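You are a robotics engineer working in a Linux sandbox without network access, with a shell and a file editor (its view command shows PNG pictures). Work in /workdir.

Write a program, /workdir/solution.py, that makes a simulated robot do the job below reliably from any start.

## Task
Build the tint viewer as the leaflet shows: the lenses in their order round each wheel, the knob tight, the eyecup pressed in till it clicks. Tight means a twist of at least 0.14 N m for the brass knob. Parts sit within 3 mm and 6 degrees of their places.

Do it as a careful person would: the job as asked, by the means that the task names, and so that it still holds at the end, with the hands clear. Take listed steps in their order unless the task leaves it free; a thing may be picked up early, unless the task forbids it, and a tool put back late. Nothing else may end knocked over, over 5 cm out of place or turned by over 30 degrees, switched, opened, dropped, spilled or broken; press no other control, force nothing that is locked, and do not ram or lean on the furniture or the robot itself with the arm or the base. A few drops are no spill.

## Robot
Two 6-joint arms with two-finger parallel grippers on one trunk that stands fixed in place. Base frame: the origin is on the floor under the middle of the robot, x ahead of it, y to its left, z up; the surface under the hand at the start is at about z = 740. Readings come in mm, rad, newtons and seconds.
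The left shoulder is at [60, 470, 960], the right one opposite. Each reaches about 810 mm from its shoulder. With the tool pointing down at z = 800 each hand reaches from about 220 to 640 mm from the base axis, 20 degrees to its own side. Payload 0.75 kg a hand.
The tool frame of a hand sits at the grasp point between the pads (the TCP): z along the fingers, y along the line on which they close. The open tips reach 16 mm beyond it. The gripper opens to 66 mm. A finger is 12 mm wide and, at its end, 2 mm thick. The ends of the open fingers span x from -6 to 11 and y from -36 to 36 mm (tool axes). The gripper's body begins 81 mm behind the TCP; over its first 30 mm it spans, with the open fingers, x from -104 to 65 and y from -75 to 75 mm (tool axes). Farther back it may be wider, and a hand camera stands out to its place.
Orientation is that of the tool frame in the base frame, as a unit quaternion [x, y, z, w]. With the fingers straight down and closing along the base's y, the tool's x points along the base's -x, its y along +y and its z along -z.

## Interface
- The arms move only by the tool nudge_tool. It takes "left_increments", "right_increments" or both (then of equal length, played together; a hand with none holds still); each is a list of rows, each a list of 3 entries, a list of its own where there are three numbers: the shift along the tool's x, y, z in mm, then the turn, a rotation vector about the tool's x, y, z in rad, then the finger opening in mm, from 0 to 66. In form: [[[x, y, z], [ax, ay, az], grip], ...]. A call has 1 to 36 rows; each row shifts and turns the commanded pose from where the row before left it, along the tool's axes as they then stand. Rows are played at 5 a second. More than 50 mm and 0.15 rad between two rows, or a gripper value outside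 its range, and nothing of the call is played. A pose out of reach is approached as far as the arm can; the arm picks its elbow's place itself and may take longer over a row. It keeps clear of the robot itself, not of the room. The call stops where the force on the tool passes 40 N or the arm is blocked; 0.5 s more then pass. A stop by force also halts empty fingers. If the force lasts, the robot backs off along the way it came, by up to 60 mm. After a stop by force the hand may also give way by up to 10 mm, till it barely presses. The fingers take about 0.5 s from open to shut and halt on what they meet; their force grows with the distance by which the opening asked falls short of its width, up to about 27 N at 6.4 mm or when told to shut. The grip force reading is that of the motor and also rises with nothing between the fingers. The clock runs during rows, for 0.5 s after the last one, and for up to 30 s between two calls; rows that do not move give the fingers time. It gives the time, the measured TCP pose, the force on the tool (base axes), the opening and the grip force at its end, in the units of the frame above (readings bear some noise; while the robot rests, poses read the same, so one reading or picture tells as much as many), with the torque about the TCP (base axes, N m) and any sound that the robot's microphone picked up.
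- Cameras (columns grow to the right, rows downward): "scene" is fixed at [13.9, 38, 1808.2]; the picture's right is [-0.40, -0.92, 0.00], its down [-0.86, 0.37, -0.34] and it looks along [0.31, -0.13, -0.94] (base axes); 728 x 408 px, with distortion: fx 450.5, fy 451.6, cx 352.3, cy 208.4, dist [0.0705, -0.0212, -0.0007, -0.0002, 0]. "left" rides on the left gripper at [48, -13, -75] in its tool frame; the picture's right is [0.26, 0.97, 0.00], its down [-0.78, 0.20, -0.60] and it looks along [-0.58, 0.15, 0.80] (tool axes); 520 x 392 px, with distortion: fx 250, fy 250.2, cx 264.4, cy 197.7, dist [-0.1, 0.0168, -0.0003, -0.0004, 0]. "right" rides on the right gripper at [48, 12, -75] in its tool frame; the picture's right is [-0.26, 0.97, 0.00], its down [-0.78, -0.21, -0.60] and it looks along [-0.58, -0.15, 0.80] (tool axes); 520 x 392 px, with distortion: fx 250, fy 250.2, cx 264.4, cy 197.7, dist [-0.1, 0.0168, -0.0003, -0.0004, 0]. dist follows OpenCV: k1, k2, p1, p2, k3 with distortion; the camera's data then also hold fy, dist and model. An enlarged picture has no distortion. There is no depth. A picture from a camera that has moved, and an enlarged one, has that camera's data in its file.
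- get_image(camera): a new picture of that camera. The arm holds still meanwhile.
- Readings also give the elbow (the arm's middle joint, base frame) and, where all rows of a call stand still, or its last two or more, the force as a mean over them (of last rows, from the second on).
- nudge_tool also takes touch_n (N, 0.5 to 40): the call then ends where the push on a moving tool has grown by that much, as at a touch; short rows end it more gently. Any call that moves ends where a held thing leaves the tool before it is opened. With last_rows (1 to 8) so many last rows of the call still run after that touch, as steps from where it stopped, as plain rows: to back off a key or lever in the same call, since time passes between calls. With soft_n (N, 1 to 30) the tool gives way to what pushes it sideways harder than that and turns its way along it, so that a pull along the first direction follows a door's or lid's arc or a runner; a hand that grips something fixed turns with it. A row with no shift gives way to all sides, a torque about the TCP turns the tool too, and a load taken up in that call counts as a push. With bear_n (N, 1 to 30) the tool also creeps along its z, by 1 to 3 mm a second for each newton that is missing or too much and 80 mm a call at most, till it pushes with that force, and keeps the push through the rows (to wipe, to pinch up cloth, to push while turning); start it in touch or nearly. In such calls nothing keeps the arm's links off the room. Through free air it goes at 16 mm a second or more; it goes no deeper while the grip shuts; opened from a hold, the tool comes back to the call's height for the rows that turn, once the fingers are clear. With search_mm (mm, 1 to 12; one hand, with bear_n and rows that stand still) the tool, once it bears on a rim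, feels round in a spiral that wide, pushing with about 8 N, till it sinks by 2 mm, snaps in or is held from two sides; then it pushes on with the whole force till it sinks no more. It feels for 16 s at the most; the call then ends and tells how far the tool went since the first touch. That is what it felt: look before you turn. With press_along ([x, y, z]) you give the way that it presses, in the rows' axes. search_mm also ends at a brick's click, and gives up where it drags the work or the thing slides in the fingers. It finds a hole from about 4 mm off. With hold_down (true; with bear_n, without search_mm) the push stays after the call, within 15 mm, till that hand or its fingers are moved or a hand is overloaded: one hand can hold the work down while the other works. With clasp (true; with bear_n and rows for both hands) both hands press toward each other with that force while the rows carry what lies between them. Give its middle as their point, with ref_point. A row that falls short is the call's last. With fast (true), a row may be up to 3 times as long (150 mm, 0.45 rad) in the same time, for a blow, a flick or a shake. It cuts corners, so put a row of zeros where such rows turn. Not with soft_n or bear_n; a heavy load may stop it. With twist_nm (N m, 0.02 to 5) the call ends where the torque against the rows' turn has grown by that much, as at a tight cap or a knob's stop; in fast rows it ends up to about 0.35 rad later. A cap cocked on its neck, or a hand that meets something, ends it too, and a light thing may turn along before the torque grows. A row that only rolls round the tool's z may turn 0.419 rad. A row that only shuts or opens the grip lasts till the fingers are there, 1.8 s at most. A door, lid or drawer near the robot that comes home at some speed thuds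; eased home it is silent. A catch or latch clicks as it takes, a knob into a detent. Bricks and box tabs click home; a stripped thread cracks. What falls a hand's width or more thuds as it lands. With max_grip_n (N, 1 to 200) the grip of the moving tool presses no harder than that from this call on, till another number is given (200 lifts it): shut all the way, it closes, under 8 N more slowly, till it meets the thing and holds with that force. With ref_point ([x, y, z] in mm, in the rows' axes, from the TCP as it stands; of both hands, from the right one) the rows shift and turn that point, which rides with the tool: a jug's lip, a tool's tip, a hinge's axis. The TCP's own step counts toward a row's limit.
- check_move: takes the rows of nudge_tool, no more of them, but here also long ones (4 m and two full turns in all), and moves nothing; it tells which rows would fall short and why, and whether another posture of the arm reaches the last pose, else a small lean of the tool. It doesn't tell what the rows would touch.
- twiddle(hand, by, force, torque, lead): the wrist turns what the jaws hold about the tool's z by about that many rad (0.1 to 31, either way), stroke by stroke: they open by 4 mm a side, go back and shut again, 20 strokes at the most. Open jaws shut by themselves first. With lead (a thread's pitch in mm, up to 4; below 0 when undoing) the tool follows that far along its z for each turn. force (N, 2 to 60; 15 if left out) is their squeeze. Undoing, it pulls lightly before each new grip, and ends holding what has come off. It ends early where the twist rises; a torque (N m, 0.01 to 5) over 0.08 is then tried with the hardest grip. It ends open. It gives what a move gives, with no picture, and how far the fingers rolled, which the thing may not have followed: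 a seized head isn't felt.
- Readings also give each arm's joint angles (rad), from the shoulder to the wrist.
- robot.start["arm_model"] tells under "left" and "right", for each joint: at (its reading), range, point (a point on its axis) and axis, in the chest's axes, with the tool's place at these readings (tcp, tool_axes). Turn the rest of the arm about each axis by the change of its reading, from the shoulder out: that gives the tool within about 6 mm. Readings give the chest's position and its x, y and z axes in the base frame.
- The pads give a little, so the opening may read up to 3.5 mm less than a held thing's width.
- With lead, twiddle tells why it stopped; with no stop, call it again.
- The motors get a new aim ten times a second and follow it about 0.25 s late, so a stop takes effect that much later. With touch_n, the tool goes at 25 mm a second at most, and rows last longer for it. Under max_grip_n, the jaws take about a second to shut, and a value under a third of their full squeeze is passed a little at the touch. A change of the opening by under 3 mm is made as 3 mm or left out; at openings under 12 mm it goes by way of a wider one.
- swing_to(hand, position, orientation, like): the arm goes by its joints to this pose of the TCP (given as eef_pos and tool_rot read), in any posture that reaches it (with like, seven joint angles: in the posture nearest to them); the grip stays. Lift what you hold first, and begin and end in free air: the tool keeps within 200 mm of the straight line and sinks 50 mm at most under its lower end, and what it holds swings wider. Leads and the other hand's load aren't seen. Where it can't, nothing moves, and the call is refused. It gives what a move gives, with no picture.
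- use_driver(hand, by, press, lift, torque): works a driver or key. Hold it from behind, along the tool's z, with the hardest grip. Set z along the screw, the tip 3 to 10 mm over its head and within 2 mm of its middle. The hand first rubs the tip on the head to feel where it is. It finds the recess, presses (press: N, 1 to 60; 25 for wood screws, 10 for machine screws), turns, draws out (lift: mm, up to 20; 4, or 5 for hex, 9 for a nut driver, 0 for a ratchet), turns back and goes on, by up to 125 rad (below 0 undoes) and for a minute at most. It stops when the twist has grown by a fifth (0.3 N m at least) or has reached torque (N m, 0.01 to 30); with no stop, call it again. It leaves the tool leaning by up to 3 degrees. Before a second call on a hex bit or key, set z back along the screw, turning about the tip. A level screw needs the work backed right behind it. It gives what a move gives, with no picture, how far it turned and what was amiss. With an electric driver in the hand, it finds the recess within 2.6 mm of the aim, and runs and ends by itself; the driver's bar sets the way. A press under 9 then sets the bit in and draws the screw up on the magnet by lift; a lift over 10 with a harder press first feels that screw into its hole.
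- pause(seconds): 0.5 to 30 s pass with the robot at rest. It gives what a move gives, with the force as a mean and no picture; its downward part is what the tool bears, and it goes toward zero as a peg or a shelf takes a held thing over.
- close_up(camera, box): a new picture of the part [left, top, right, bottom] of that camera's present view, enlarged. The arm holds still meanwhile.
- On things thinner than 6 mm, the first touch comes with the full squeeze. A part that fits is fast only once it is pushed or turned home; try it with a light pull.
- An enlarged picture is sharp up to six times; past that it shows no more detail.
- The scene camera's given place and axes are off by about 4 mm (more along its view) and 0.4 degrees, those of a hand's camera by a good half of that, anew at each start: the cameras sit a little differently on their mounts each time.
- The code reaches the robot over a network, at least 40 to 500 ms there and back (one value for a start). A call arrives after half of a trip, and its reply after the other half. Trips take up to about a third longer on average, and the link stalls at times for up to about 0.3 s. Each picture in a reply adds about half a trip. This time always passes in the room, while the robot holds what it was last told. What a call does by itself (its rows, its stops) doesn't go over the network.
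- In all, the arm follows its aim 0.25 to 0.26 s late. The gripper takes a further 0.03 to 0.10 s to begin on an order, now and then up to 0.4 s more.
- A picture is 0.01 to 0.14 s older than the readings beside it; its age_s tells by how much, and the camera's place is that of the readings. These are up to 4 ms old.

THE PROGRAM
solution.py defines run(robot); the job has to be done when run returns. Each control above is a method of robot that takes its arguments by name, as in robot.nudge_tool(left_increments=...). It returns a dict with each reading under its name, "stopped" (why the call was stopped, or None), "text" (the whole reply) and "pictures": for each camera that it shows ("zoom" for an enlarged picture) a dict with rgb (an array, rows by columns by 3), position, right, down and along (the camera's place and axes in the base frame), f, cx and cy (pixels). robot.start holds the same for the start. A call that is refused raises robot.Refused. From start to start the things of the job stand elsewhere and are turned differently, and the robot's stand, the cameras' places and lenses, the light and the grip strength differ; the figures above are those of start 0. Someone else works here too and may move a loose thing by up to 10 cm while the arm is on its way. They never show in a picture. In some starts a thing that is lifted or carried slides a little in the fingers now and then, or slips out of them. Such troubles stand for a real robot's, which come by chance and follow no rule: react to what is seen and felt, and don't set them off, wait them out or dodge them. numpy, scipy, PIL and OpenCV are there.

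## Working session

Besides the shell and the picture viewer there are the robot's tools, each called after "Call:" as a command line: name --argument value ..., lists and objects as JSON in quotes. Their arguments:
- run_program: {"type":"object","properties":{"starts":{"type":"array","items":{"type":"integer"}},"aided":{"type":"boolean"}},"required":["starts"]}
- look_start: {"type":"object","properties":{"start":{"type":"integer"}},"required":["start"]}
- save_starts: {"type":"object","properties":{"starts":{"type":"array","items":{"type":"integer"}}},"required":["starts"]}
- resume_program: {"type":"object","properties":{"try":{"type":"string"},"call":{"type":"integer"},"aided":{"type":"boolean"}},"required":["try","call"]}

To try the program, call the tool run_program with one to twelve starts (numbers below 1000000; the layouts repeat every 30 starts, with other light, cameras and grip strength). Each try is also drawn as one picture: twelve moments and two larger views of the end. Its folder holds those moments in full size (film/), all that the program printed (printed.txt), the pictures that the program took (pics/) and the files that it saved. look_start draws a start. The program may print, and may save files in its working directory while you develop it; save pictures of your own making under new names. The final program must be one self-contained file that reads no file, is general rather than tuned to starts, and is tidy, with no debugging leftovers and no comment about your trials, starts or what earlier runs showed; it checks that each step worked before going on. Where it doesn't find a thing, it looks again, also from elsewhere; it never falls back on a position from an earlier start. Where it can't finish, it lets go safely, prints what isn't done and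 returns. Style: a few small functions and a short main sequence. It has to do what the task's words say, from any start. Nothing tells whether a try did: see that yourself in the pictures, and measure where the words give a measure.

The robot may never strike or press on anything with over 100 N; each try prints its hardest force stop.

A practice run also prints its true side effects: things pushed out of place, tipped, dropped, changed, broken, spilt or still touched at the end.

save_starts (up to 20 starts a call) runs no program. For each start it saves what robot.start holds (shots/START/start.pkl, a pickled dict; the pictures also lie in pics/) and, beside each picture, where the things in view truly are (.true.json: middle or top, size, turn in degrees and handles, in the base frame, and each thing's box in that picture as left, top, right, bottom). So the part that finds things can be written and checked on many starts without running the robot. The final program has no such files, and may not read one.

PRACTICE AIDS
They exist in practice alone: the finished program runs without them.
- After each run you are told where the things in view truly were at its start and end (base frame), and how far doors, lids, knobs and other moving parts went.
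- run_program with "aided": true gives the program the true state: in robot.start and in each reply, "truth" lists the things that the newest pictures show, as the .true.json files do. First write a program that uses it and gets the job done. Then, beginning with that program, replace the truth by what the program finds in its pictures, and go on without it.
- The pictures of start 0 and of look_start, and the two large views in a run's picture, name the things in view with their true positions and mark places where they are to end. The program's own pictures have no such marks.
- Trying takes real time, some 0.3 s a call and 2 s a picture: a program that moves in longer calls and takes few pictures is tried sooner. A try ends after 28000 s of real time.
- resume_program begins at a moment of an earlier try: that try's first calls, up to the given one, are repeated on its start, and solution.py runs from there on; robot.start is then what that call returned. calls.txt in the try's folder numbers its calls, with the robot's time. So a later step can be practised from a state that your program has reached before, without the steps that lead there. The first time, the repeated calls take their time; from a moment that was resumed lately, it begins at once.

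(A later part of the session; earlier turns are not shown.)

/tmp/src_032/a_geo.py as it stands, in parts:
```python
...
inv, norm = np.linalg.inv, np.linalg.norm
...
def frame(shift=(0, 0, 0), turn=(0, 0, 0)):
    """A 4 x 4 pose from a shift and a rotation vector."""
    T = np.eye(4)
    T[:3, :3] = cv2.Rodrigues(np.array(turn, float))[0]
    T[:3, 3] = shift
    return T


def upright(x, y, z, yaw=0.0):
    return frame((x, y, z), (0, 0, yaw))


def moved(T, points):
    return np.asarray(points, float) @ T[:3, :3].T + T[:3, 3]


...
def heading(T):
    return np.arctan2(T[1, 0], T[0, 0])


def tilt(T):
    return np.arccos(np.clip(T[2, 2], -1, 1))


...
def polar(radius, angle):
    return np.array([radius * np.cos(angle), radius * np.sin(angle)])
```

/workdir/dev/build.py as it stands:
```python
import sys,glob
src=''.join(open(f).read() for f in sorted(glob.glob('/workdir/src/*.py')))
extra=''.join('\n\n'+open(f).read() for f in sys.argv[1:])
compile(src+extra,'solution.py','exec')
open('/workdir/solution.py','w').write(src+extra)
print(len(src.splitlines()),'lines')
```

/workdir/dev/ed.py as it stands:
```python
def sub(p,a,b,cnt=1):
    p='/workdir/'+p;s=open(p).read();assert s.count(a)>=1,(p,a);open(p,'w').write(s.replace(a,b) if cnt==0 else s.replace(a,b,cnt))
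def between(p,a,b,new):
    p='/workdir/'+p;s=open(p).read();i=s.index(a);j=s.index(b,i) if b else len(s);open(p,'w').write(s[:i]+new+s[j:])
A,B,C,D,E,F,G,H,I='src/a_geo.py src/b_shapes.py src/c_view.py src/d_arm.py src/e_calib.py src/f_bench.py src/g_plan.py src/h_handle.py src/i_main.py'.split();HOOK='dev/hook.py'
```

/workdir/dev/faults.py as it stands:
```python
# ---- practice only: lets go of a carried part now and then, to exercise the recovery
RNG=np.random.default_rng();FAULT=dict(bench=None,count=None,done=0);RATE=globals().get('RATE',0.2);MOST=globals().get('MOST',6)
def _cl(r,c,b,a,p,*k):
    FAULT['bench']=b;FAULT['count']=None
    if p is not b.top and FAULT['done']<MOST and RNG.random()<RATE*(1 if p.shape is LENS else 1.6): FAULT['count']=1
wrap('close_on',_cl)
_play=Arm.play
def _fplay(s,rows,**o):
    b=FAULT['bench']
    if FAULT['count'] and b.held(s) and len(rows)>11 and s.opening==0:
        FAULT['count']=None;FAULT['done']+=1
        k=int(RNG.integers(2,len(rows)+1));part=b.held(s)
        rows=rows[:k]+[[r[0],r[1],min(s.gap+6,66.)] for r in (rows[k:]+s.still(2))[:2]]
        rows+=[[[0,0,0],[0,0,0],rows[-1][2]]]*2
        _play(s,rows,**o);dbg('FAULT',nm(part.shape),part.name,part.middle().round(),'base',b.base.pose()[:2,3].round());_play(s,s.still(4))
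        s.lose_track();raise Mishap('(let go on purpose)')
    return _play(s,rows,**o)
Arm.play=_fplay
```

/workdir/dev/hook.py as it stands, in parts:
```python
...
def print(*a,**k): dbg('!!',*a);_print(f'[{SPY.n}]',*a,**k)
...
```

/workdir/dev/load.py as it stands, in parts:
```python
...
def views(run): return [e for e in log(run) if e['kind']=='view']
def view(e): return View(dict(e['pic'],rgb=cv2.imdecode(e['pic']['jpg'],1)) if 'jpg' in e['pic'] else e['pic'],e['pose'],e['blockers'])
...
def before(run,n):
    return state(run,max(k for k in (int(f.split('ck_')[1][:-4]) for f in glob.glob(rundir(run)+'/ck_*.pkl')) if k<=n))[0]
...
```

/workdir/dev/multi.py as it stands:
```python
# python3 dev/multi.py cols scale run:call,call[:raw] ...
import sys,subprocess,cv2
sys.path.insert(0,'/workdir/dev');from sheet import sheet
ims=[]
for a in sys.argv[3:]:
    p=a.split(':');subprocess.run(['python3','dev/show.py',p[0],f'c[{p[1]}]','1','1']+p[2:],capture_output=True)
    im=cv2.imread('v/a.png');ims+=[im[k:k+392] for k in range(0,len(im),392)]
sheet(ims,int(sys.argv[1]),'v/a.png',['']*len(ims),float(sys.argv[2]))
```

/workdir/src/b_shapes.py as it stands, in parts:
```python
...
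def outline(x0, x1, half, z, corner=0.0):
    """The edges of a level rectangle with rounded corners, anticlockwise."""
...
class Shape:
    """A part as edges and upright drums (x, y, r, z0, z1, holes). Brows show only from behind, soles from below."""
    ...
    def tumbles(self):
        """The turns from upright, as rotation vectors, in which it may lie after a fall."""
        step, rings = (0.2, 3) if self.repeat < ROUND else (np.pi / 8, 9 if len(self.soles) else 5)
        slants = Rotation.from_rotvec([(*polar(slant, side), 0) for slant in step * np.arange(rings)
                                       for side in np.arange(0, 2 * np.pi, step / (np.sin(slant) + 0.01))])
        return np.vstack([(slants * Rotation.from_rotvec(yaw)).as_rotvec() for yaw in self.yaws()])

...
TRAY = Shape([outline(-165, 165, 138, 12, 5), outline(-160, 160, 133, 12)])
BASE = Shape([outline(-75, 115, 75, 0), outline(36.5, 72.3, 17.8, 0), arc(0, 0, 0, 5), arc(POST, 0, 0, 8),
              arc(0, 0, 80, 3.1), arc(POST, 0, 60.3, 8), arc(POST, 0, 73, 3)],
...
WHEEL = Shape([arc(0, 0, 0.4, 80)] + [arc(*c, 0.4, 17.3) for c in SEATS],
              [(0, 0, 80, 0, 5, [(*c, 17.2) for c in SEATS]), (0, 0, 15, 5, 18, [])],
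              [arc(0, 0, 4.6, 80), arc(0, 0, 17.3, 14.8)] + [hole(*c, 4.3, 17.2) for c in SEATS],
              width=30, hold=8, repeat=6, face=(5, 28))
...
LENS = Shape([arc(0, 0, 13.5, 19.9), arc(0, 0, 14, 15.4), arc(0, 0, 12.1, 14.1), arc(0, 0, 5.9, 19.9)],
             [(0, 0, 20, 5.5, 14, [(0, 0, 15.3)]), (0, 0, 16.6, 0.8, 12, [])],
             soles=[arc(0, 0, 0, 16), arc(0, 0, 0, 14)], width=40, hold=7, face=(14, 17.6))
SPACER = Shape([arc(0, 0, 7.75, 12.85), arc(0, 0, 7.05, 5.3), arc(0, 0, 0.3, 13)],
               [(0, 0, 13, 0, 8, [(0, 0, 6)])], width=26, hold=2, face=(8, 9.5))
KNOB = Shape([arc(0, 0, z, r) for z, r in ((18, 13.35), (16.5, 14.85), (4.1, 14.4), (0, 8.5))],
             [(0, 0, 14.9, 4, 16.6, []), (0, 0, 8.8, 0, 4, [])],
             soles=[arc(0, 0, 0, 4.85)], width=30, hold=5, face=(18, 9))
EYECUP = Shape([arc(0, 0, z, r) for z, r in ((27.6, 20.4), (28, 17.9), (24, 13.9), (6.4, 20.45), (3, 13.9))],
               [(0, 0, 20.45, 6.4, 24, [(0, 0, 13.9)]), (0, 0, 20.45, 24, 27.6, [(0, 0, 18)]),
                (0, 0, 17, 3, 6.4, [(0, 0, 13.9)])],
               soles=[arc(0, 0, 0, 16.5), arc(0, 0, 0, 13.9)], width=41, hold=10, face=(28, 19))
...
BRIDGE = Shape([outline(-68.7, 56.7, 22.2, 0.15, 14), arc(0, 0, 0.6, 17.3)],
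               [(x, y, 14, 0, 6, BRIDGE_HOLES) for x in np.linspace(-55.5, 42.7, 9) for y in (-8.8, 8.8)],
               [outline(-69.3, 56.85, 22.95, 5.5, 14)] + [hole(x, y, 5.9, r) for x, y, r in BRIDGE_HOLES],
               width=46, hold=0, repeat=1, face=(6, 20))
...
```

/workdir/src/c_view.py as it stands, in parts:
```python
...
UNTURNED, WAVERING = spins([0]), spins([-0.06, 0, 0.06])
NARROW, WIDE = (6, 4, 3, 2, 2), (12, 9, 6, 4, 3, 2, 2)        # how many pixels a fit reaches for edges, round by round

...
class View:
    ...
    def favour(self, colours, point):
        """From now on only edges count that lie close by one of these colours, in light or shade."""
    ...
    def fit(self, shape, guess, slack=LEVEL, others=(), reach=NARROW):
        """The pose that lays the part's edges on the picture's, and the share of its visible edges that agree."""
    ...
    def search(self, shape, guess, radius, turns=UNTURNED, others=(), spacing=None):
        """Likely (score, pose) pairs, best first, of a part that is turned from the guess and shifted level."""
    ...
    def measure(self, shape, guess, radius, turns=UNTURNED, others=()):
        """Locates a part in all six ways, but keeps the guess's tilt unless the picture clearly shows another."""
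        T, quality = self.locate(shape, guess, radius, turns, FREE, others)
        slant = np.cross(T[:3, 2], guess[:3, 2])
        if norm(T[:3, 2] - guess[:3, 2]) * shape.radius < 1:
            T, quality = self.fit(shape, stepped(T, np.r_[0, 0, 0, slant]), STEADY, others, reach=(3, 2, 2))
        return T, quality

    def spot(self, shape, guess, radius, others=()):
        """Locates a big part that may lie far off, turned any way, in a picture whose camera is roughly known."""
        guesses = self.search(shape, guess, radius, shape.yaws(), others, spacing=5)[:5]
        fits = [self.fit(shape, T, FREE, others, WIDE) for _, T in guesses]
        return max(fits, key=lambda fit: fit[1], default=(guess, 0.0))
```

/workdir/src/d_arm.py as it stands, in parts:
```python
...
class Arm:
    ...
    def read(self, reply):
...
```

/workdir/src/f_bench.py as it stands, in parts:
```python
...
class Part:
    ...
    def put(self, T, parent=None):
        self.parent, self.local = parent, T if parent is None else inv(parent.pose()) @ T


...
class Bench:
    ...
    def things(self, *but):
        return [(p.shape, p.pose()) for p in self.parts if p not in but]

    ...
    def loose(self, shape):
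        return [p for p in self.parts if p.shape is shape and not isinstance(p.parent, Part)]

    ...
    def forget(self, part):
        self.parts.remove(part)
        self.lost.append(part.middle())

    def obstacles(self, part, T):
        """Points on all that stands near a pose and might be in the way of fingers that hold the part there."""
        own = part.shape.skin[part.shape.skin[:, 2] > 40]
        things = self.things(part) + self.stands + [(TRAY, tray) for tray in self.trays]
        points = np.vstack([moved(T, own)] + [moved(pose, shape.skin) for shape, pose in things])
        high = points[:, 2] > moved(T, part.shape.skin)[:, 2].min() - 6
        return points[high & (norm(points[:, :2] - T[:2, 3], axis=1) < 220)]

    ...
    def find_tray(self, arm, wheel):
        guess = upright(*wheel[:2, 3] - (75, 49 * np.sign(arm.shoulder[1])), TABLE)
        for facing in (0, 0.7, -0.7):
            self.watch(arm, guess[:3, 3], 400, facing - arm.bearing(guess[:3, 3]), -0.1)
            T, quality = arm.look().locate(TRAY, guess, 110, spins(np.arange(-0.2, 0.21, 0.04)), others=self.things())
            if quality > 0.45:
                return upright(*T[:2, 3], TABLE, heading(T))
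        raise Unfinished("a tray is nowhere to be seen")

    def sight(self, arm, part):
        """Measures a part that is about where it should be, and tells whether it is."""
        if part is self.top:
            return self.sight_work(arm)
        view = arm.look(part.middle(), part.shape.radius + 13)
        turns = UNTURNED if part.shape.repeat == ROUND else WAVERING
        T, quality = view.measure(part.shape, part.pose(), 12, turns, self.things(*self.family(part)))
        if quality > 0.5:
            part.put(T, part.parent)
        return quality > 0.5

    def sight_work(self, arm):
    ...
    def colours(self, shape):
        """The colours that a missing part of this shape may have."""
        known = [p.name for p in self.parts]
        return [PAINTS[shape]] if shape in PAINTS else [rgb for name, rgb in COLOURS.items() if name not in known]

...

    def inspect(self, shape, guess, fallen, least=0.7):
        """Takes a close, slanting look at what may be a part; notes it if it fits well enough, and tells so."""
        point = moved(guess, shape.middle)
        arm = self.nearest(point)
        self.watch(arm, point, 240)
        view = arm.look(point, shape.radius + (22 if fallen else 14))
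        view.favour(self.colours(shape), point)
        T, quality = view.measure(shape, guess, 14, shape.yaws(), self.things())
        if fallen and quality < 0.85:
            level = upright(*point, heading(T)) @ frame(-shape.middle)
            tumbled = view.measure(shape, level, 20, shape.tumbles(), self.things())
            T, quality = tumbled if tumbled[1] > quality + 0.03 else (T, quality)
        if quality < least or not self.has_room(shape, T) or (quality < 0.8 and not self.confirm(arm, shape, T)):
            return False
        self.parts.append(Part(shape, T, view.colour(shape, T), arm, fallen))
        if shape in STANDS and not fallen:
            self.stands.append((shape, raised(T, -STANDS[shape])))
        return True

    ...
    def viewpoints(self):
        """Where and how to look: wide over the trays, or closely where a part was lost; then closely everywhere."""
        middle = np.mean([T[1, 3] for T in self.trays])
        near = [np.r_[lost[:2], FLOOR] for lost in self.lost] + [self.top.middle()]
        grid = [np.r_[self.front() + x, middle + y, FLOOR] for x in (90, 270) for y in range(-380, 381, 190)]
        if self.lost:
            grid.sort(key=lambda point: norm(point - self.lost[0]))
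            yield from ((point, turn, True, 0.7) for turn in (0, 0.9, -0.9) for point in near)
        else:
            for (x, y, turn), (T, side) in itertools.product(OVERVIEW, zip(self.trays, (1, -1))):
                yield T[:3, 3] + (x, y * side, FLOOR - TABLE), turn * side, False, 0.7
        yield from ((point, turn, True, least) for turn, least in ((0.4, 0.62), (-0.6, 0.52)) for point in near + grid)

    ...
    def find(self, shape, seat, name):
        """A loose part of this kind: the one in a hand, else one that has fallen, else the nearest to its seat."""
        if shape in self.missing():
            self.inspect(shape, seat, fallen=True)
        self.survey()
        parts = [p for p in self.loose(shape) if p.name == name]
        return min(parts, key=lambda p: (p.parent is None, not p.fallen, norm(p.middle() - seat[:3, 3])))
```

```bash
cd /workdir && cut -c1-160 runs/033_start69/dbg.txt | grep -v -e " roll " -e settle | head -60; echo; awk '/black lens/{f=1} /blue lens/{f=0} f' runs/032_start66/dbg.txt | cut -c1-150; echo; grep -B12 -A14 "does not show in its place" runs/032_start43/dbg.txt | cut -c1-190
```

```text
[648 1022s]   grip 10.0 gap 10.0 [-0.4  0.2 -0. ] [ 0.   0.1 -0. ]
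[651 1025s] == checkpoint step 25 knob
[654 1032s] inspect KNOB [292.  36. 829.] 0.11 
[654 1032s] scan [332.   7. 745.] (0, True, 0.7)
[659 1050s] inspect KNOB [401. -27. 746.] 0.5 
[661 1055s] inspect KNOB [353.  -3. 807.] 0.16 
[661 1055s] scan [293.  36. 792.] (0, True, 0.7)
[667 1077s] inspect KNOB [398. -27. 746.] 0.53 
[669 1081s] inspect KNOB [350.   0. 807.] 0.14 
[669 1081s] scan [332.   7. 745.] (0.9, True, 0.7)
[675 1105s] inspect KNOB [405. -24. 748.] 0.67 
[677 1110s] inspect KNOB [355. -18. 804.] 0.27 
[677 1110s] scan [293.  36. 792.] (0.9, True, 0.7)
[683 1133s] inspect KNOB [404. -40. 748.] 0.52 
[685 1138s] inspect KNOB [355. -16. 804.] 0.23 
[685 1138s] scan [332.   7. 745.] (-0.9, True, 0.7)
[691 1163s] inspect KNOB [398. -31. 745.] 0.64 
[691 1163s] scan [293.  36. 792.] (-0.9, True, 0.7)
[697 1188s] inspect KNOB [384. -27. 746.] 0.62 
[697 1188s] scan [332.   7. 745.] (0.4, True, 0.62)
[705 1219s]   confirm True 0.7
[705 1219s] inspect KNOB [396. -25. 746.] 0.7 + [396. -35. 758.] tilt 121.2
[705 1219s] route NONE [[ -0.16   0.84  -0.52]
 [397.06 -42.73 763.15]]
[707 1222s]   sight KNOB [ 1.  -0.3 -0.4] [ 0. -0. -0.] 0.81
[713 1229s]   sight KNOB [ 0.2  0.  -0.5] [ 0.  -0.1 -0.2] 0.88
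[714 1230s]   grip 0 gap 29.2 [0.7 0.9 0.1] [ 0.4 -0.2 -0.1]
[717 1238s]   hold True [ 1.   0.5 -1. ] [ 0.1 -0.1  0.8] 0.84 gap 29.2
[719 1243s]   sight KNOB [-1.   0.9 -1.3] [ 0.  -0.  -0.1] 0.86
[725 1249s]   sight KNOB [ 0.  -0.7 -0. ] [ 0.  -0.  -0.2] 0.86
[726 1251s]   grip 0 gap 29.2 [ 1.3 -0.4 -0.3] [-0.1  0.1  0.4]
[727 1252s]   grip 42 gap 42.2 [-0.5 -0.8 -2.1] [-0.3  0.6 -0. ]
[732 1265s] route left lean 0.01 facing 0 -51 from [286. 398. 955.] to [292.  36. 829.] 
[734 1272s]   hold True [-0.3 -1.1 -0.5] [ 0.  -0.2 -0.1] 0.76 gap 29.2
[735 1272s]   work [ 0.1 -0.5 -0.4] [ 0.   0.  -0.1] post 0.0 wheel -0.3 [0.65, 0.38]
[740 1285s]   lower 9>8.7(1.7) 9>7.4(1.2) 3>3.9(0.6) -2>3.8(0.7) W-2>0.4(0.4) | [0.4 0.1 0.4] [-0.2  0.1 -0. ]
[741 1286s]   grip 39 gap 39.2 [-0.2  0.3 -0.7] [-0. -0. -0.]
[744 1289s]   sight KNOB [0.  0.1 1.5] [-0. -0.  0.] 0.84
[744 1289s] == checkpoint step 26 tightening the knob
[746 1291s]   work [-0.1 -0.2  0. ] [ 0.  0. -0.] post -0.2 wheel -0.1 [0.61, 0.62]
[748 1294s]   sight KNOB [-0.5  0.1  1.3] [-0.  0.  0.] 0.92
[751 1299s]   grip 0 gap 29.2 [ 1.1 -0.   0.1] [-0.1 -0.1  0.1]
[753 1305s]   grip 42 gap 42.2 [ 0.1 -0.1  0. ] [-0.  -0.  -0.1]
[755 1308s]   sight KNOB [ 0.1  0.2 -1.8] [0. 0. 0.] 0.81
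[757 1312s]   grip 0 gap 29.2 [ 0.1 -0.7 -0. ] [-0.1 -0.2  0. ]
[759 1322s]   grip 42 gap 42.2 [ 0.1 -0.2  0.2] [-0.   0.  -0.5]
[761 1325s]   sight KNOB [-0.1  0.2 -0.7] [0. 0. 0.] 0.82
[763 1328s]   grip 0 gap 29.4 [-0.3  1.2 -0.5] [0.2 0.1 0.1]
[765 1337s]   grip 42 gap 42.2 [-0.  0. -0.] [ 0.   0.  -0.8]
[767 1341s]   sight KNOB [-0.6  0.5 -1.1] [0. 0. 0.] 0.77
[769 1344s]   grip 0 gap 29.2 [0.5 0.3 0. ] [-0.1 -0.2 -0.1]
[771 1353s]   grip 42 gap 42.0 [-0.1  0.  -0.1] [-0.   0.  -0.5]
[773 1356s]   sight KNOB [-0.5  1.1 -1. ] [ 0. -0.  0.] 0.85
[775 1359s]   grip 0 gap 29.4 [ 0.5 -0.9 -0. ] [-0.2 -0.2  0.3]
[777 1368s]   grip 42 gap 42.2 [ 0.   0.3 -0. ] [ 0.1 -0.1 -0.7]
[779 1372s]   sight KNOB [-0.2  0.2 -0.8] [0. 0. 0.] 0.85
[781 1375s]   grip 0 gap 29.4 [ 0.   0.4 -0.1] [0.  0.1 0.1]
[783 1383s]   grip 42 gap 42.2 [-0.   0.1  0. ] [ 0.   0.  -0.7]
[785 1386s]   sight KNOB [ 0.1  0.1 -1.3] [0. 0. 0.] 0.85
[787 1389s]   grip 0 gap 29.4 [-0.2 -0.  -0.9] [ 0.2  0.  -0. ]

[474 723s] == checkpoint step 18 black lens
[474 723s] route left lean 0.0 facing -60 -58 from [389. 494. 740.] to [304.  71. 790.] 
[477 730s]   sight LENS [ 0.6  0.7 -0.1] [ 0.  0. -0.] 0.89
[485 740s]   settle 3 [ 0.8 -0.2  3.1] [-0.  -0.3 -0.5]
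[486 740s]   sight LENS [-0.1  0.1 -1. ] [ 0.  0. -0.] 0.89
[486 740s] !! black lens: the fingers did not get round it
[492 747s] route left lean 0.0 facing 60 -58 from [389. 494. 739.] to [304.  71. 790.] 
[494 751s]   sight LENS [-0.5  0.   1.1] [ 0.  0. -0.] 0.92
[502 761s]   settle 3 [2.1 0.4 3.1] [-0.1 -0.6 -0.6]
[503 761s]   sight LENS [-0.1  0.4 -0.9] [-0. -0.  0.] 0.85
[503 761s] !! black lens: the fingers did not get round it
[509 768s] route left lean 0.0 facing 90 -58 from [389. 495. 739.] to [304.  71. 790.] 
[511 770s]   sight LENS [-0.1 -0.5  1. ] [ 0.  0. -0.] 0.91
[516 777s]   settle 0 [-0.6  0.  -0.5] [-0.   0.4  0.1]
[517 777s]   sight LENS [-0.6  0.1 -0.8] [-0. -0.  0.] 0.87
[518 778s]   grip 0 gap 38.6 [1.1 0.1 0.3] [ 0.2 -0.3  0.2]
[522 790s]   hold True [-1.3 -0.8  0. ] [ 0.  -0.  -0.1] 0.91 gap 38.6
[523 790s]   work [ 0.2 -0.4 -0.1] [0.  0.  0.7] post 0.2 wheel 0.3 [0.83, 0.46]
[524 792s]   settle 0 [-0.1  1.2  0.9] [ 0.3 -0.1  0.2]
[527 801s]   lower 9>9.9(1.2) 3>4.4(1.4) -2>3.2(0.9) W-2>-0.6(0.7) | [-0.6 -0.3 -0.6] [-0.  -0.1  0. ]
[528 802s]   grip 49 gap 48.5 [ 0.1 -0.   0.1] [ 0.  -0.   0.1]
[531 805s]   sight LENS [-0.2 -0.6  0.4] [-0. -0.  0.] 0.92

[238 377s] == checkpoint step 6 wheel
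[238 377s] route right lean 0.0 facing 15 27 from [ 536. -286.  745.] to [330.  17. 764.] 
[241 384s]   sight WHEEL [-0.9  0.3  1.2] [ 0.   0.  -0.1] 0.85
[247 392s]   settle 1 [ 0.8  0.5 -0.5] [ 0.1 -0.2  0.1]
[248 392s]   sight WHEEL [0.2 0.2 0. ] [ 0.  0. -0.] 0.84
[249 394s]   grip 0 gap 29.0 [ 0.  -0.1  0.1] [-0.  -0.   0.1]
[252 402s]   hold True [ 0.3 -0.2 -0.2] [ 0.3 -0.1  0.2] 0.64 gap 29.0
[253 402s]   work NONE post 0.0 wheel 11.7 [0.36]
[254 410s]   settle 0 [ 1.  -0.1  0.3] [ 0.  -0.   0.3]
[263 421s]   lower 74>74.3(1.0) 68>68.0(1.1) 62>60.6(1.0) 56>55.8(0.2) 50>49.1(0.2) 44>44.2(0.3) 32>30.1(0.7) 20>20.7(0.3) 8>8.6(0.2) -2>0.2(0.2) | [-0.1  0.1  0.2] [0.1 0.1 0.1]
[264 423s]   grip 39 gap 38.5 [ 0.2  0.1 -0.9] [ 0.1 -0.1  0. ]
[267 426s]   sight WHEEL NONE 0.54
[267 426s] !! wheel: it does not show in its place
[278 450s]   confirm True 0.84
[278 450s] inspect WHEEL [330.  17. 764.] 0.84 + [329.  18. 768.] tilt 0.0
[278 450s] == checkpoint step 7 green lens
[278 450s] route left lean 0.0 facing -30 -18 from [411. 261. 746.] to [382.  28. 764.] 
[280 454s]   sight LENS [ 0.3 -0.1  0.1] [-0.  0.  0.] 0.93
[285 460s]   settle 0 [-0.4  0.9  0.1] [ 0.2  0.1 -0.1]
[286 460s]   sight LENS [-0.3 -0.1 -0.4] [-0.  0.  0.] 0.94
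[287 462s]   grip 0 gap 38.5 [-0.1 -0.1 -0.6] [-0.1  0.1  0.2]
[290 468s]   hold True [ 0.5  0.4 -0.3] [-0. -0. -0.] 0.97 gap 38.5
[291 468s]   work [-0.2  0.5  1.2] [0.  0.  0.1] post -0.0 wheel 0.4 [0.82, 0.8]
[293 472s]   settle 1 [-1.   0.4 -1. ] [ 0.1  0.2 -0.1]
[295 474s]   lower 9>9.1(1.3) 9>8.0(1.1) 3>3.3(0.5) -2>-0.8(0.7) | [-0.3 -0.7 -0.8] [-0.2  0.   0. ]
[296 475s]   grip 49 gap 48.4 [ 0.1  0.1 -0.8] [0. 0. 0.]
[299 478s]   sight LENS [-0.2 -0.7  0.3] [ 0. -0.  0.] 0.96
```

```bash
cd /workdir && python3 dev/stats.py 032 5 | cut -c1-170; python3 dev/multi.py 3 1.0 032_start43:252,267 032_start66:486 033_start69:659,667,683
```

```text
-lean bridge 14 med 0.07 0.5@60/658 0.5@75/699 0.4@68/575 0.3@67/625 0.21@72/602
-lean eyecup 10 med 0.0 0.14@43/749 0.14@66/785 0.14@71/778 0.07@75/945 0.0@44/708
-lean knob 27 med 0.0 0.3@75/722 0.14@69/680 0.07@71/696 0.07@72/626 0.0@43/663
-lean lens 150 med 0.0 0.5@61/468 0.5@75/314 0.5@75/399 0.5@75/630 0.4@60/237
-lean spacer 36 med 0.0 0.3@75/444 0.3@75/651 0.21@61/354 0.21@61/554 0.14@67/172
-lean wheel 27 med 0.0 0.3@75/494 0.21@60/209 0.21@61/401 0.14@67/206 0.14@67/225
-left bridge 13 med 0.4 1.6@66/656 1.4@60/678 1.0@61/617 0.7@74/676 0.6@68/597
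-left eyecup 10 med 0.3 1.4@66/802 0.4@44/724 0.1@74/779 0.0@71/796 0.1@60/781
-left knob 10 med 0.2 0.8@66/717 0.7@43/681 0.5@44/641 0.4@60/699 0.2@67/667
-left lens 146 med 0.5 2.4@74/563 2.3@67/524 2.2@44/253 2.0@60/364 1.5@43/500
-left spacer 36 med 1.1 61.7@43/208 35.2@44/387 8.7@66/616 2.8@66/381 2.4@74/205
-left wheel 24 med 0.8 2.7@72/236 2.3@67/256 2.1@66/222 2.1@74/236 1.7@71/240
-settle 639 med 0.7 7.6@43/230 4.0@66/150 3.8@61/148 3.2@74/160 3.0@69/150
-slid 240 med 0.7 4.9@61/634 4.5@75/413 4.0@69/282 3.4@61/210 3.3@60/605
-wriggles bridge 13 med 0 3@61/650 2@43/659 2@68/597 1@72/622 0@44/620
-wriggles eyecup 10 med 0 0@43/767 0@44/724 0@60/781 0@61/754 0@66/802
-wriggles knob 10 med 0 1@74/698 0@43/681 0@44/641 0@60/699 0@61/671
-wriggles lens 146 med 0 1@61/265 1@61/550 1@66/527 1@66/571 1@67/524
-wriggles spacer 36 med 0 4@71/209 2@43/208 2@61/192 2@61/577 2@69/384
-wriggles wheel 24 med 0 2@71/240 2@72/424 1@60/456 1@66/425 1@69/223
hold bridge 14 med 0.81 0.61@69/622 0.64@44/614 0.7@61/641 0.71@61/634 0.76@66/650
hold eyecup 10 med 0.92 0.85@61/750 0.87@43/762 0.87@68/694 0.89@71/791 0.9@60/777
hold knob 10 med 0.93 0.8@61/667 0.87@43/677 0.88@68/614 0.88@71/709 0.92@74/693
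hold lens 146 med 0.9 0.75@69/497 0.76@60/338 0.77@60/538 0.78@43/353 0.78@75/328
hold spacer 36 med 0.93 0.74@61/566 0.82@67/186 0.83@68/377 0.84@67/405 0.86@69/580
hold wheel 24 med 0.82 0.64@43/252 0.64@61/210 0.65@44/221 0.69@69/428 0.71@68/406
sight BRIDGE 39 med 0.81 0.66@60/667 0.66@61/611 0.67@69/618 0.72@44/624 0.72@60/661
sight EYECUP 30 med 0.93 0.84@68/690 0.87@61/739 0.87@61/746 0.88@43/752 0.89@71/787
sight KNOB 150 med 0.9 0.0@71/626 0.08@72/628 0.19@75/724 0.2@69/682 0.47@72/683
sight LENS 603 med 0.92 0.0@44/465 0.05@74/263 0.66@60/525 0.7@60/281 0.7@69/269
sight SPACER 108 med 0.91 0.8@44/185 0.81@44/179 0.82@43/407 0.82@68/200 0.82@72/207
sight WHEEL 77 med 0.85 0.18@67/209 0.54@43/267 0.59@44/236 0.66@60/237 0.68@61/225
under 298 med 0.62 0.0@44/407 0.0@60/447 0.0@61/567 0.0@66/416 0.0@69/429
work 389 med 0.7 0.22@68/218 0.24@44/222 0.24@72/225 0.26@74/226 0.26@75/298
```

View /workdir/v/a.png

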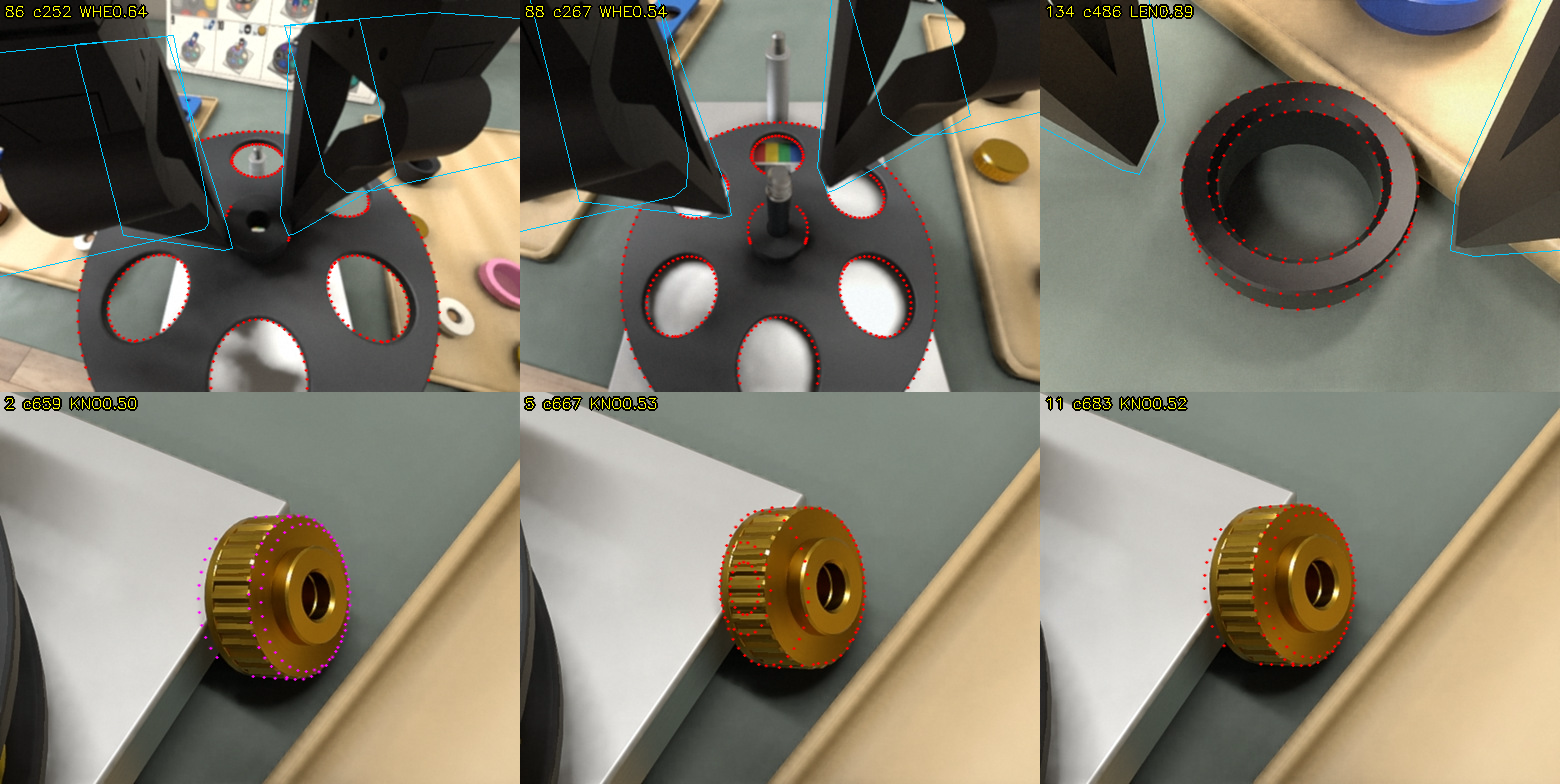

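```bash
cd /workdir && cat > /tmp/s3.py <<'EOF'
exec(open('/workdir/dev/load.py').read())
import time
b=before('032_start69',645);b.forget(b.loose(KNOB)[0]);shape=KNOB
def d(T,q): return f'{q:.2f} t{np.degrees(tilt(T)):.0f} {moved(T,shape.middle).round()}'
for e in views('033_start69'):
    if e['n'] not in (659,667,675,683,691,697): continue
    v=view(e);g=e['fits'][0]['guess'];point=moved(g,shape.middle);v.favour(b.colours(shape),point);O=b.things()
    level=frame(point)@frame(-shape.middle);t=time.time()
    P=v.search(shape,level,20,shape.tumbles(),O)
    print(e['n'],point.round(),[(round(float(s),2),round(np.degrees(tilt(T)))) for s,T in P[:16]])
    T,q=v.measure(shape,level,20,shape.tumbles(),O);t1=time.time()-t
    T2,q2=v.measure(shape,frame(moved(T,shape.middle))@frame(-shape.middle),5,shape.tumbles(),O)
    T3,q3=v.measure(shape,T@frame(2*shape.middle,(np.pi,0,0)),7,others=O)
    near=[t for t in shape.tumbles() if norm(t)<0.5]
    T4,q4=max((v.measure(shape,X,6,np.array(near)/2,O) for X in (T,T@frame(2*shape.middle,(np.pi,0,0)))),key=lambda f:f[1])
    print('   ',d(T,q),'%.0fs'%t1,'| again',d(T2,q2),'| flip',d(T3,q3),'| near both',d(T4,q4))
EOF
python3 /tmp/s3.py
```

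```text
659 [397. -35. 754.] [(0.63, 68), (0.6, 45), (0.59, 45), (0.58, 113), (0.57, 23), (0.55, 68), (0.54, 45), (0.51, 45), (0.5, 68), (0.5, 68), (0.5, 23), (0.49, 23), (0.48, 68), (0.48, 0), (0.48, 23), (0.47, 135)]
    0.52 t117 [398. -35. 755.] 4s | again 0.49 t65 [401. -33. 752.] | flip 0.46 t63 [398. -32. 753.] | near both 0.70 t121 [396. -35. 759.]
667 [394. -34. 754.] [(0.61, 113), (0.59, 45), (0.59, 68), (0.58, 45), (0.56, 68), (0.55, 45), (0.54, 23), (0.52, 45), (0.51, 23), (0.51, 135), (0.5, 23), (0.5, 68), (0.5, 0), (0.48, 68), (0.48, 112), (0.48, 23)]
    0.66 t121 [396. -36. 759.] 4s | again 0.64 t121 [396. -36. 759.] | flip 0.49 t59 [396. -32. 756.] | near both 0.67 t121 [396. -36. 759.]
675 [398. -32. 754.] [(0.59, 45), (0.59, 68), (0.58, 113), (0.58, 45), (0.56, 23), (0.53, 45), (0.53, 68), (0.52, 23), (0.51, 68), (0.51, 45), (0.5, 68), (0.5, 0), (0.5, 68), (0.49, 23), (0.48, 135), (0.48, 112)]
    0.69 t121 [396. -35. 759.] 5s | again 0.68 t121 [395. -35. 759.] | flip 0.51 t59 [396. -32. 756.] | near both 0.70 t121 [396. -35. 759.]
683 [398. -35. 754.] [(0.61, 113), (0.6, 45), (0.58, 45), (0.56, 68), (0.55, 68), (0.55, 45), (0.55, 68), (0.54, 23), (0.52, 68), (0.52, 0), (0.51, 45), (0.51, 23), (0.5, 23), (0.5, 23), (0.5, 68), (0.49, 23)]
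    0.53 t117 [398. -35. 756.] 5s | again 0.65 t121 [396. -35. 759.] | flip 0.37 t63 [398. -32. 753.] | near both 0.67 t121 [396. -35. 759.]
691 [396. -34. 754.] [(0.61, 45), (0.6, 45), (0.59, 68), (0.57, 113), (0.56, 135), (0.54, 45), (0.54, 23), (0.54, 68), (0.53, 68), (0.51, 45), (0.5, 0), (0.49, 68), (0.49, 23), (0.48, 23), (0.48, 112), (0.47, 68)]
    0.66 t121 [395. -36. 759.] 5s | again 0.49 t66 [396. -36. 758.] | flip 0.50 t59 [395. -33. 756.] | near both 0.66 t121 [395. -36. 759.]
697 [394. -33. 754.] [(0.67, 68), (0.59, 45), (0.59, 45), (0.56, 113), (0.56, 45), (0.53, 45), (0.52, 68), (0.52, 23), (0.51, 68), (0.49, 23), (0.48, 23), (0.47, 68), (0.46, 23), (0.46, 68), (0.45, 112), (0.44, 68)]
    0.51 t65 [399. -33. 753.] 5s | again 0.47 t65 [399. -33. 753.] | flip 0.45 t115 [396. -32. 755.] | near both 0.44 t65 [399. -33. 753.]
```

```bash
cd /workdir && cat > /tmp/e.py <<'EOF'
exec(open('/workdir/dev/ed.py').read())
sub(C,'''    def spot(self''','''    def tumble(self, shape, guess, others):
        """Measures a part that may lie any way up near a guess."""
        level = upright(*moved(guess, shape.middle), heading(guess)) @ frame(-shape.middle)
        T, quality = self.measure(shape, level, 20, shape.tumbles(), others)
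        alike = [T] + [T @ frame(2 * shape.middle, (np.pi, 0, 0))] * (len(shape.soles) > 0)
        return max((T, quality), *(self.measure(shape, T, 6, ROCKING, others) for T in alike), key=lambda fit: fit[1])

    def spot(self''')
sub(C,'''NARROW, WIDE =''','''ROCKING = UNTURNED + [(*polar(0.2, k * np.pi / 3), 0) for k in range(6)]
NARROW, WIDE =''')
sub(F,'''            level = upright(*point, heading(T)) @ frame(-shape.middle)
            tumbled = view.measure(shape, level, 20, shape.tumbles(), self.things())
''','''            tumbled = view.tumble(shape, guess, self.things())
''')
sub(F,'fallen, least=0.7)','fallen=True, least=0.62)')
sub(F,'self.inspect(shape, seat, fallen=True)','self.inspect(shape, seat)')
sub(F,'(point, turn, True, 0.7) for turn','(point, turn, True, 0.62) for turn')
sub(F,'''        if quality > 0.5:
            part.put(T, part.parent)
        return quality > 0.5
''','''        if quality > 0.45:
            part.put(T, part.parent)
        return quality > 0.45
''')
sub(B,'''BASE = Shape(''','''RIM = Shape([outline(-165 - more, 165 + more, 138 + more, 12) for more in (-9, -6, -3, 0, 3)])       # with a margin
BASE = Shape(''')
sub(F,'self.stands + [(TRAY, tray) for tray in self.trays]','self.stands + [(RIM, tray) for tray in self.trays]')
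EOF
python3 /tmp/e.py; python3 dev/lint.py | grep -v "unused local"; grep -n "work NONE" runs/032_start*/dbg.txt | cut -c1-90 | awk -F'[][]' '{print $1,$2,$4}' | tr '\n' ';'; echo; grep -B8 -A10 "^\[298 " runs/032_start75/dbg.txt | cut -c1-170; grep -A26 "step 24 bridge" runs/032_start61/dbg.txt | cut -c1-250
```

```text
unused globals {'hole'}
unused methods set()
stored, never read set()
unknown attrs set()
long lines []
runs/032_start43/dbg.txt:105: 253 402s 0.36;runs/032_start43/dbg.txt:266: 563 884s 0.44;runs/032_start44/dbg.txt:93: 222 360s 0.24;runs/032_start60/dbg.txt:91: 223 364s 0.27;runs/032_start61/dbg.txt:92: 211 406s 0.38;runs/032_start66/dbg.txt:92: 212 332s 0.27;runs/032_start67/dbg.txt:98: 239 496s 0.3;runs/032_start67/dbg.txt:100: 246 521s 0.32;runs/032_start68/dbg.txt:92: 218 345s 0.22;runs/032_start69/dbg.txt:93: 212 344s 0.44;runs/032_start71/dbg.txt:95: 228 403s 0.28;runs/032_start72/dbg.txt:94: 225 334s 0.24;runs/032_start74/dbg.txt:93: 226 394s 0.26;runs/032_start75/dbg.txt:119: 298 606s 0.26;
[285 584s]   work [ 0.5  0.6 -0.3] [0.  0.  0.1] post 0.1 wheel -3.7 [0.75]
[285 584s] == checkpoint step 6 wheel
[285 584s] route right lean 0.0 facing 0 56 from [ 583. -340.  745.] to [398. -52. 764.] 
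[287 588s]   sight WHEEL [-1.   0.9  0.7] [ 0.  -0.   0.2] 0.95
[292 596s]   settle 0 [-0.7 -0.3 -0.6] [-0.1  0.3 -0.2]
[293 596s]   sight WHEEL [-0.1  0.1 -0. ] [ 0.   0.  -0.1] 0.88
[294 598s]   grip 0 gap 29.4 [ 0.3 -0.2 -0.3] [ 0.  -0.  -0.1]
[297 606s]   hold True [-0.1  0.4  0.2] [0.1 0.1 0.2] 0.77 gap 29.4
[298 606s]   work NONE post 0.0 wheel -3.7 [0.26]
[300 610s]   settle 1 [2.1 1.9 2.7] [ 0.5 -0.5  0.1]
[310 629s]   lower 74>70.3(1.6) 74>76.7(2.8) 68>70.9(1.5) W68>67.6(0.3) 62>62.2(0.6) 56>56.2(0.5) 50>50.7(0.5) 44>44.1(0.5) 32>31.6(0.7) 20>19.3(0.7) 8>6.8(0.9) -2>1.1(0.
[311 632s]   grip 39 gap 39.3 [-1.1 -0.9  0.7] [-0.3  0.3  0. ]
[314 635s]   sight WHEEL [-1.2 -0.8  1.4] [ 0.  -0.  -0.2] 0.71
[314 635s] == checkpoint step 7 green lens
[314 635s] route left lean 0.5 facing 15 -19 from [456. 198. 746.] to [451. -55. 764.] 
[317 644s]   sight LENS [-0.5  0.1  0.5] [ 0. -0. -0.] 0.87
[323 654s]   settle 1 [ 0.2 -0.7  0.3] [ 0.  -0.  -0.3]
[324 654s]   sight LENS [ 0.2  0.1 -0.2] [ 0. -0. -0.] 0.82
[325 656s]   grip 0 gap 38.3 [-0.1 -0.3  0.1] [ 0.  -0.  -0.1]
[602 1136s] == checkpoint step 24 bridge
[602 1136s] route left lean 0.14 facing 0 -45 from [555. 129. 754.] to [398. 210. 745.] STOPOVER
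[605 1148s]   sight BRIDGE [-2.3  1.2  0.4] [ 0.   0.  -0.5] 0.87
[610 1157s]   settle 0 [ 0.6 -0.4  0.2] [-0.1 -0.4 -0.1]
[611 1157s]   sight BRIDGE [-0.2 -0.   0.5] [0.  0.  0.1] 0.66
[612 1159s]   grip 0 gap 45.2 [-0.2 -0.  -0.3] [ 0. -0. -0.]
[615 1165s]   hold True [-0.2  0.1 -0.5] [ 0.1  0.  -0. ] 0.8 gap 45.2
[616 1167s]   settle 0 [ 0.2 -0.6  1.3] [-0.2 -0.1 -0.3]
[617 1169s]   lower 3>4.3(0.6) -2>1.0(0.8) | [-0.7  0.3  1. ] [ 0.   0.1 -0.3]
[618 1170s]   grip 55 gap 55.2 [ 1.9  0.2 -0.1] [-0.2 -0.3  0.1]
[621 1174s]   sight BRIDGE [-0.9 -0.6 -0.5] [ 0.8  0.7 -0.1] 0.81
[621 1174s] route left lean 0.0 facing -45 166 from [397. 209. 745.] to [333. -36. 816.] 
[623 1176s]   sight BRIDGE [ 0.1  0.2 -0.1] [-0.   0.  -0.1] 0.77
[628 1184s]   settle 0 [0.1 0.4 1.6] [0.  0.1 0.2]
[629 1184s]   sight BRIDGE [-0.3 -0.2  0.3] [ 0.  -0.   0.1] 0.77
[630 1187s]   grip 0 gap 45.2 [-0.1 -2.   0. ] [-0.3 -0.3 -0.2]
[634 1198s]   hold True [-1.   0.7 -4.7] [ 0.7  6.5 -0.1] 0.71 gap 45.2
[634 1198s] !! bridge: it has swung in the fingers
[639 1206s] route left lean 0.11 facing 166 166 from [332. -37. 866.] to [333. -36. 816.] 
[641 1208s]   hold True [ 0.1  0.  -0.2] [ 0.1 -0.1 -0.1] 0.7 gap 45.2
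[642 1208s]   work [-0.7 -0.5 -0.7] [ 0.   0.  -0.2] post 0.0 wheel 0.5 [0.69, 0.24]
[643 1216s]   settle 0 [0.8 0.7 0.1] [-0.1 -0.1 -0.1]
[650 1242s]   lower 22>22.1(1.1) 16>17.0(0.9) 10>11.7(0.6) 4>9.0(0.7) W4>8.7(0.5) W4>8.6(0.6) W4>4.1(0.8) -2>0.4(0.7) | [-0.1  0.7  0.4] [-0.  -0.1  0.2]
[651 1243s]   grip 55 gap 55.2 [-0.   0.1 -2.7] [ 0.1  0.1 -0.1]
[654 1247s]   sight BRIDGE [-0.   0.8  0.2] [-0.   0.   0.5] 0.77
[654 1247s] == checkpoint step 25 knob
[654 1247s] route right lean 0.0 facing 30 61 from [ 474. -238.  744.] to [384. -49. 829.] 
```

```bash
cd /workdir && python3 - <<'EOF'
exec(open('/workdir/dev/ed.py').read())
sub('dev/faults.py',"RNG.random()<RATE*(1 if p.shape is LENS else 1.6)","RNG.random()<{KNOB:0.9,WHEEL:0.4,EYECUP:0.45,BRIDGE:0.3,SPACER:0.1,LENS:0.04}[p.shape]*(0.15 if p.fallen else 1)")
EOF
python3 dev/build.py dev/hook.py dev/faults.py; rm -rf /tmp/src_034; cp -r src /tmp/src_034
```

```text
1705 lines
```

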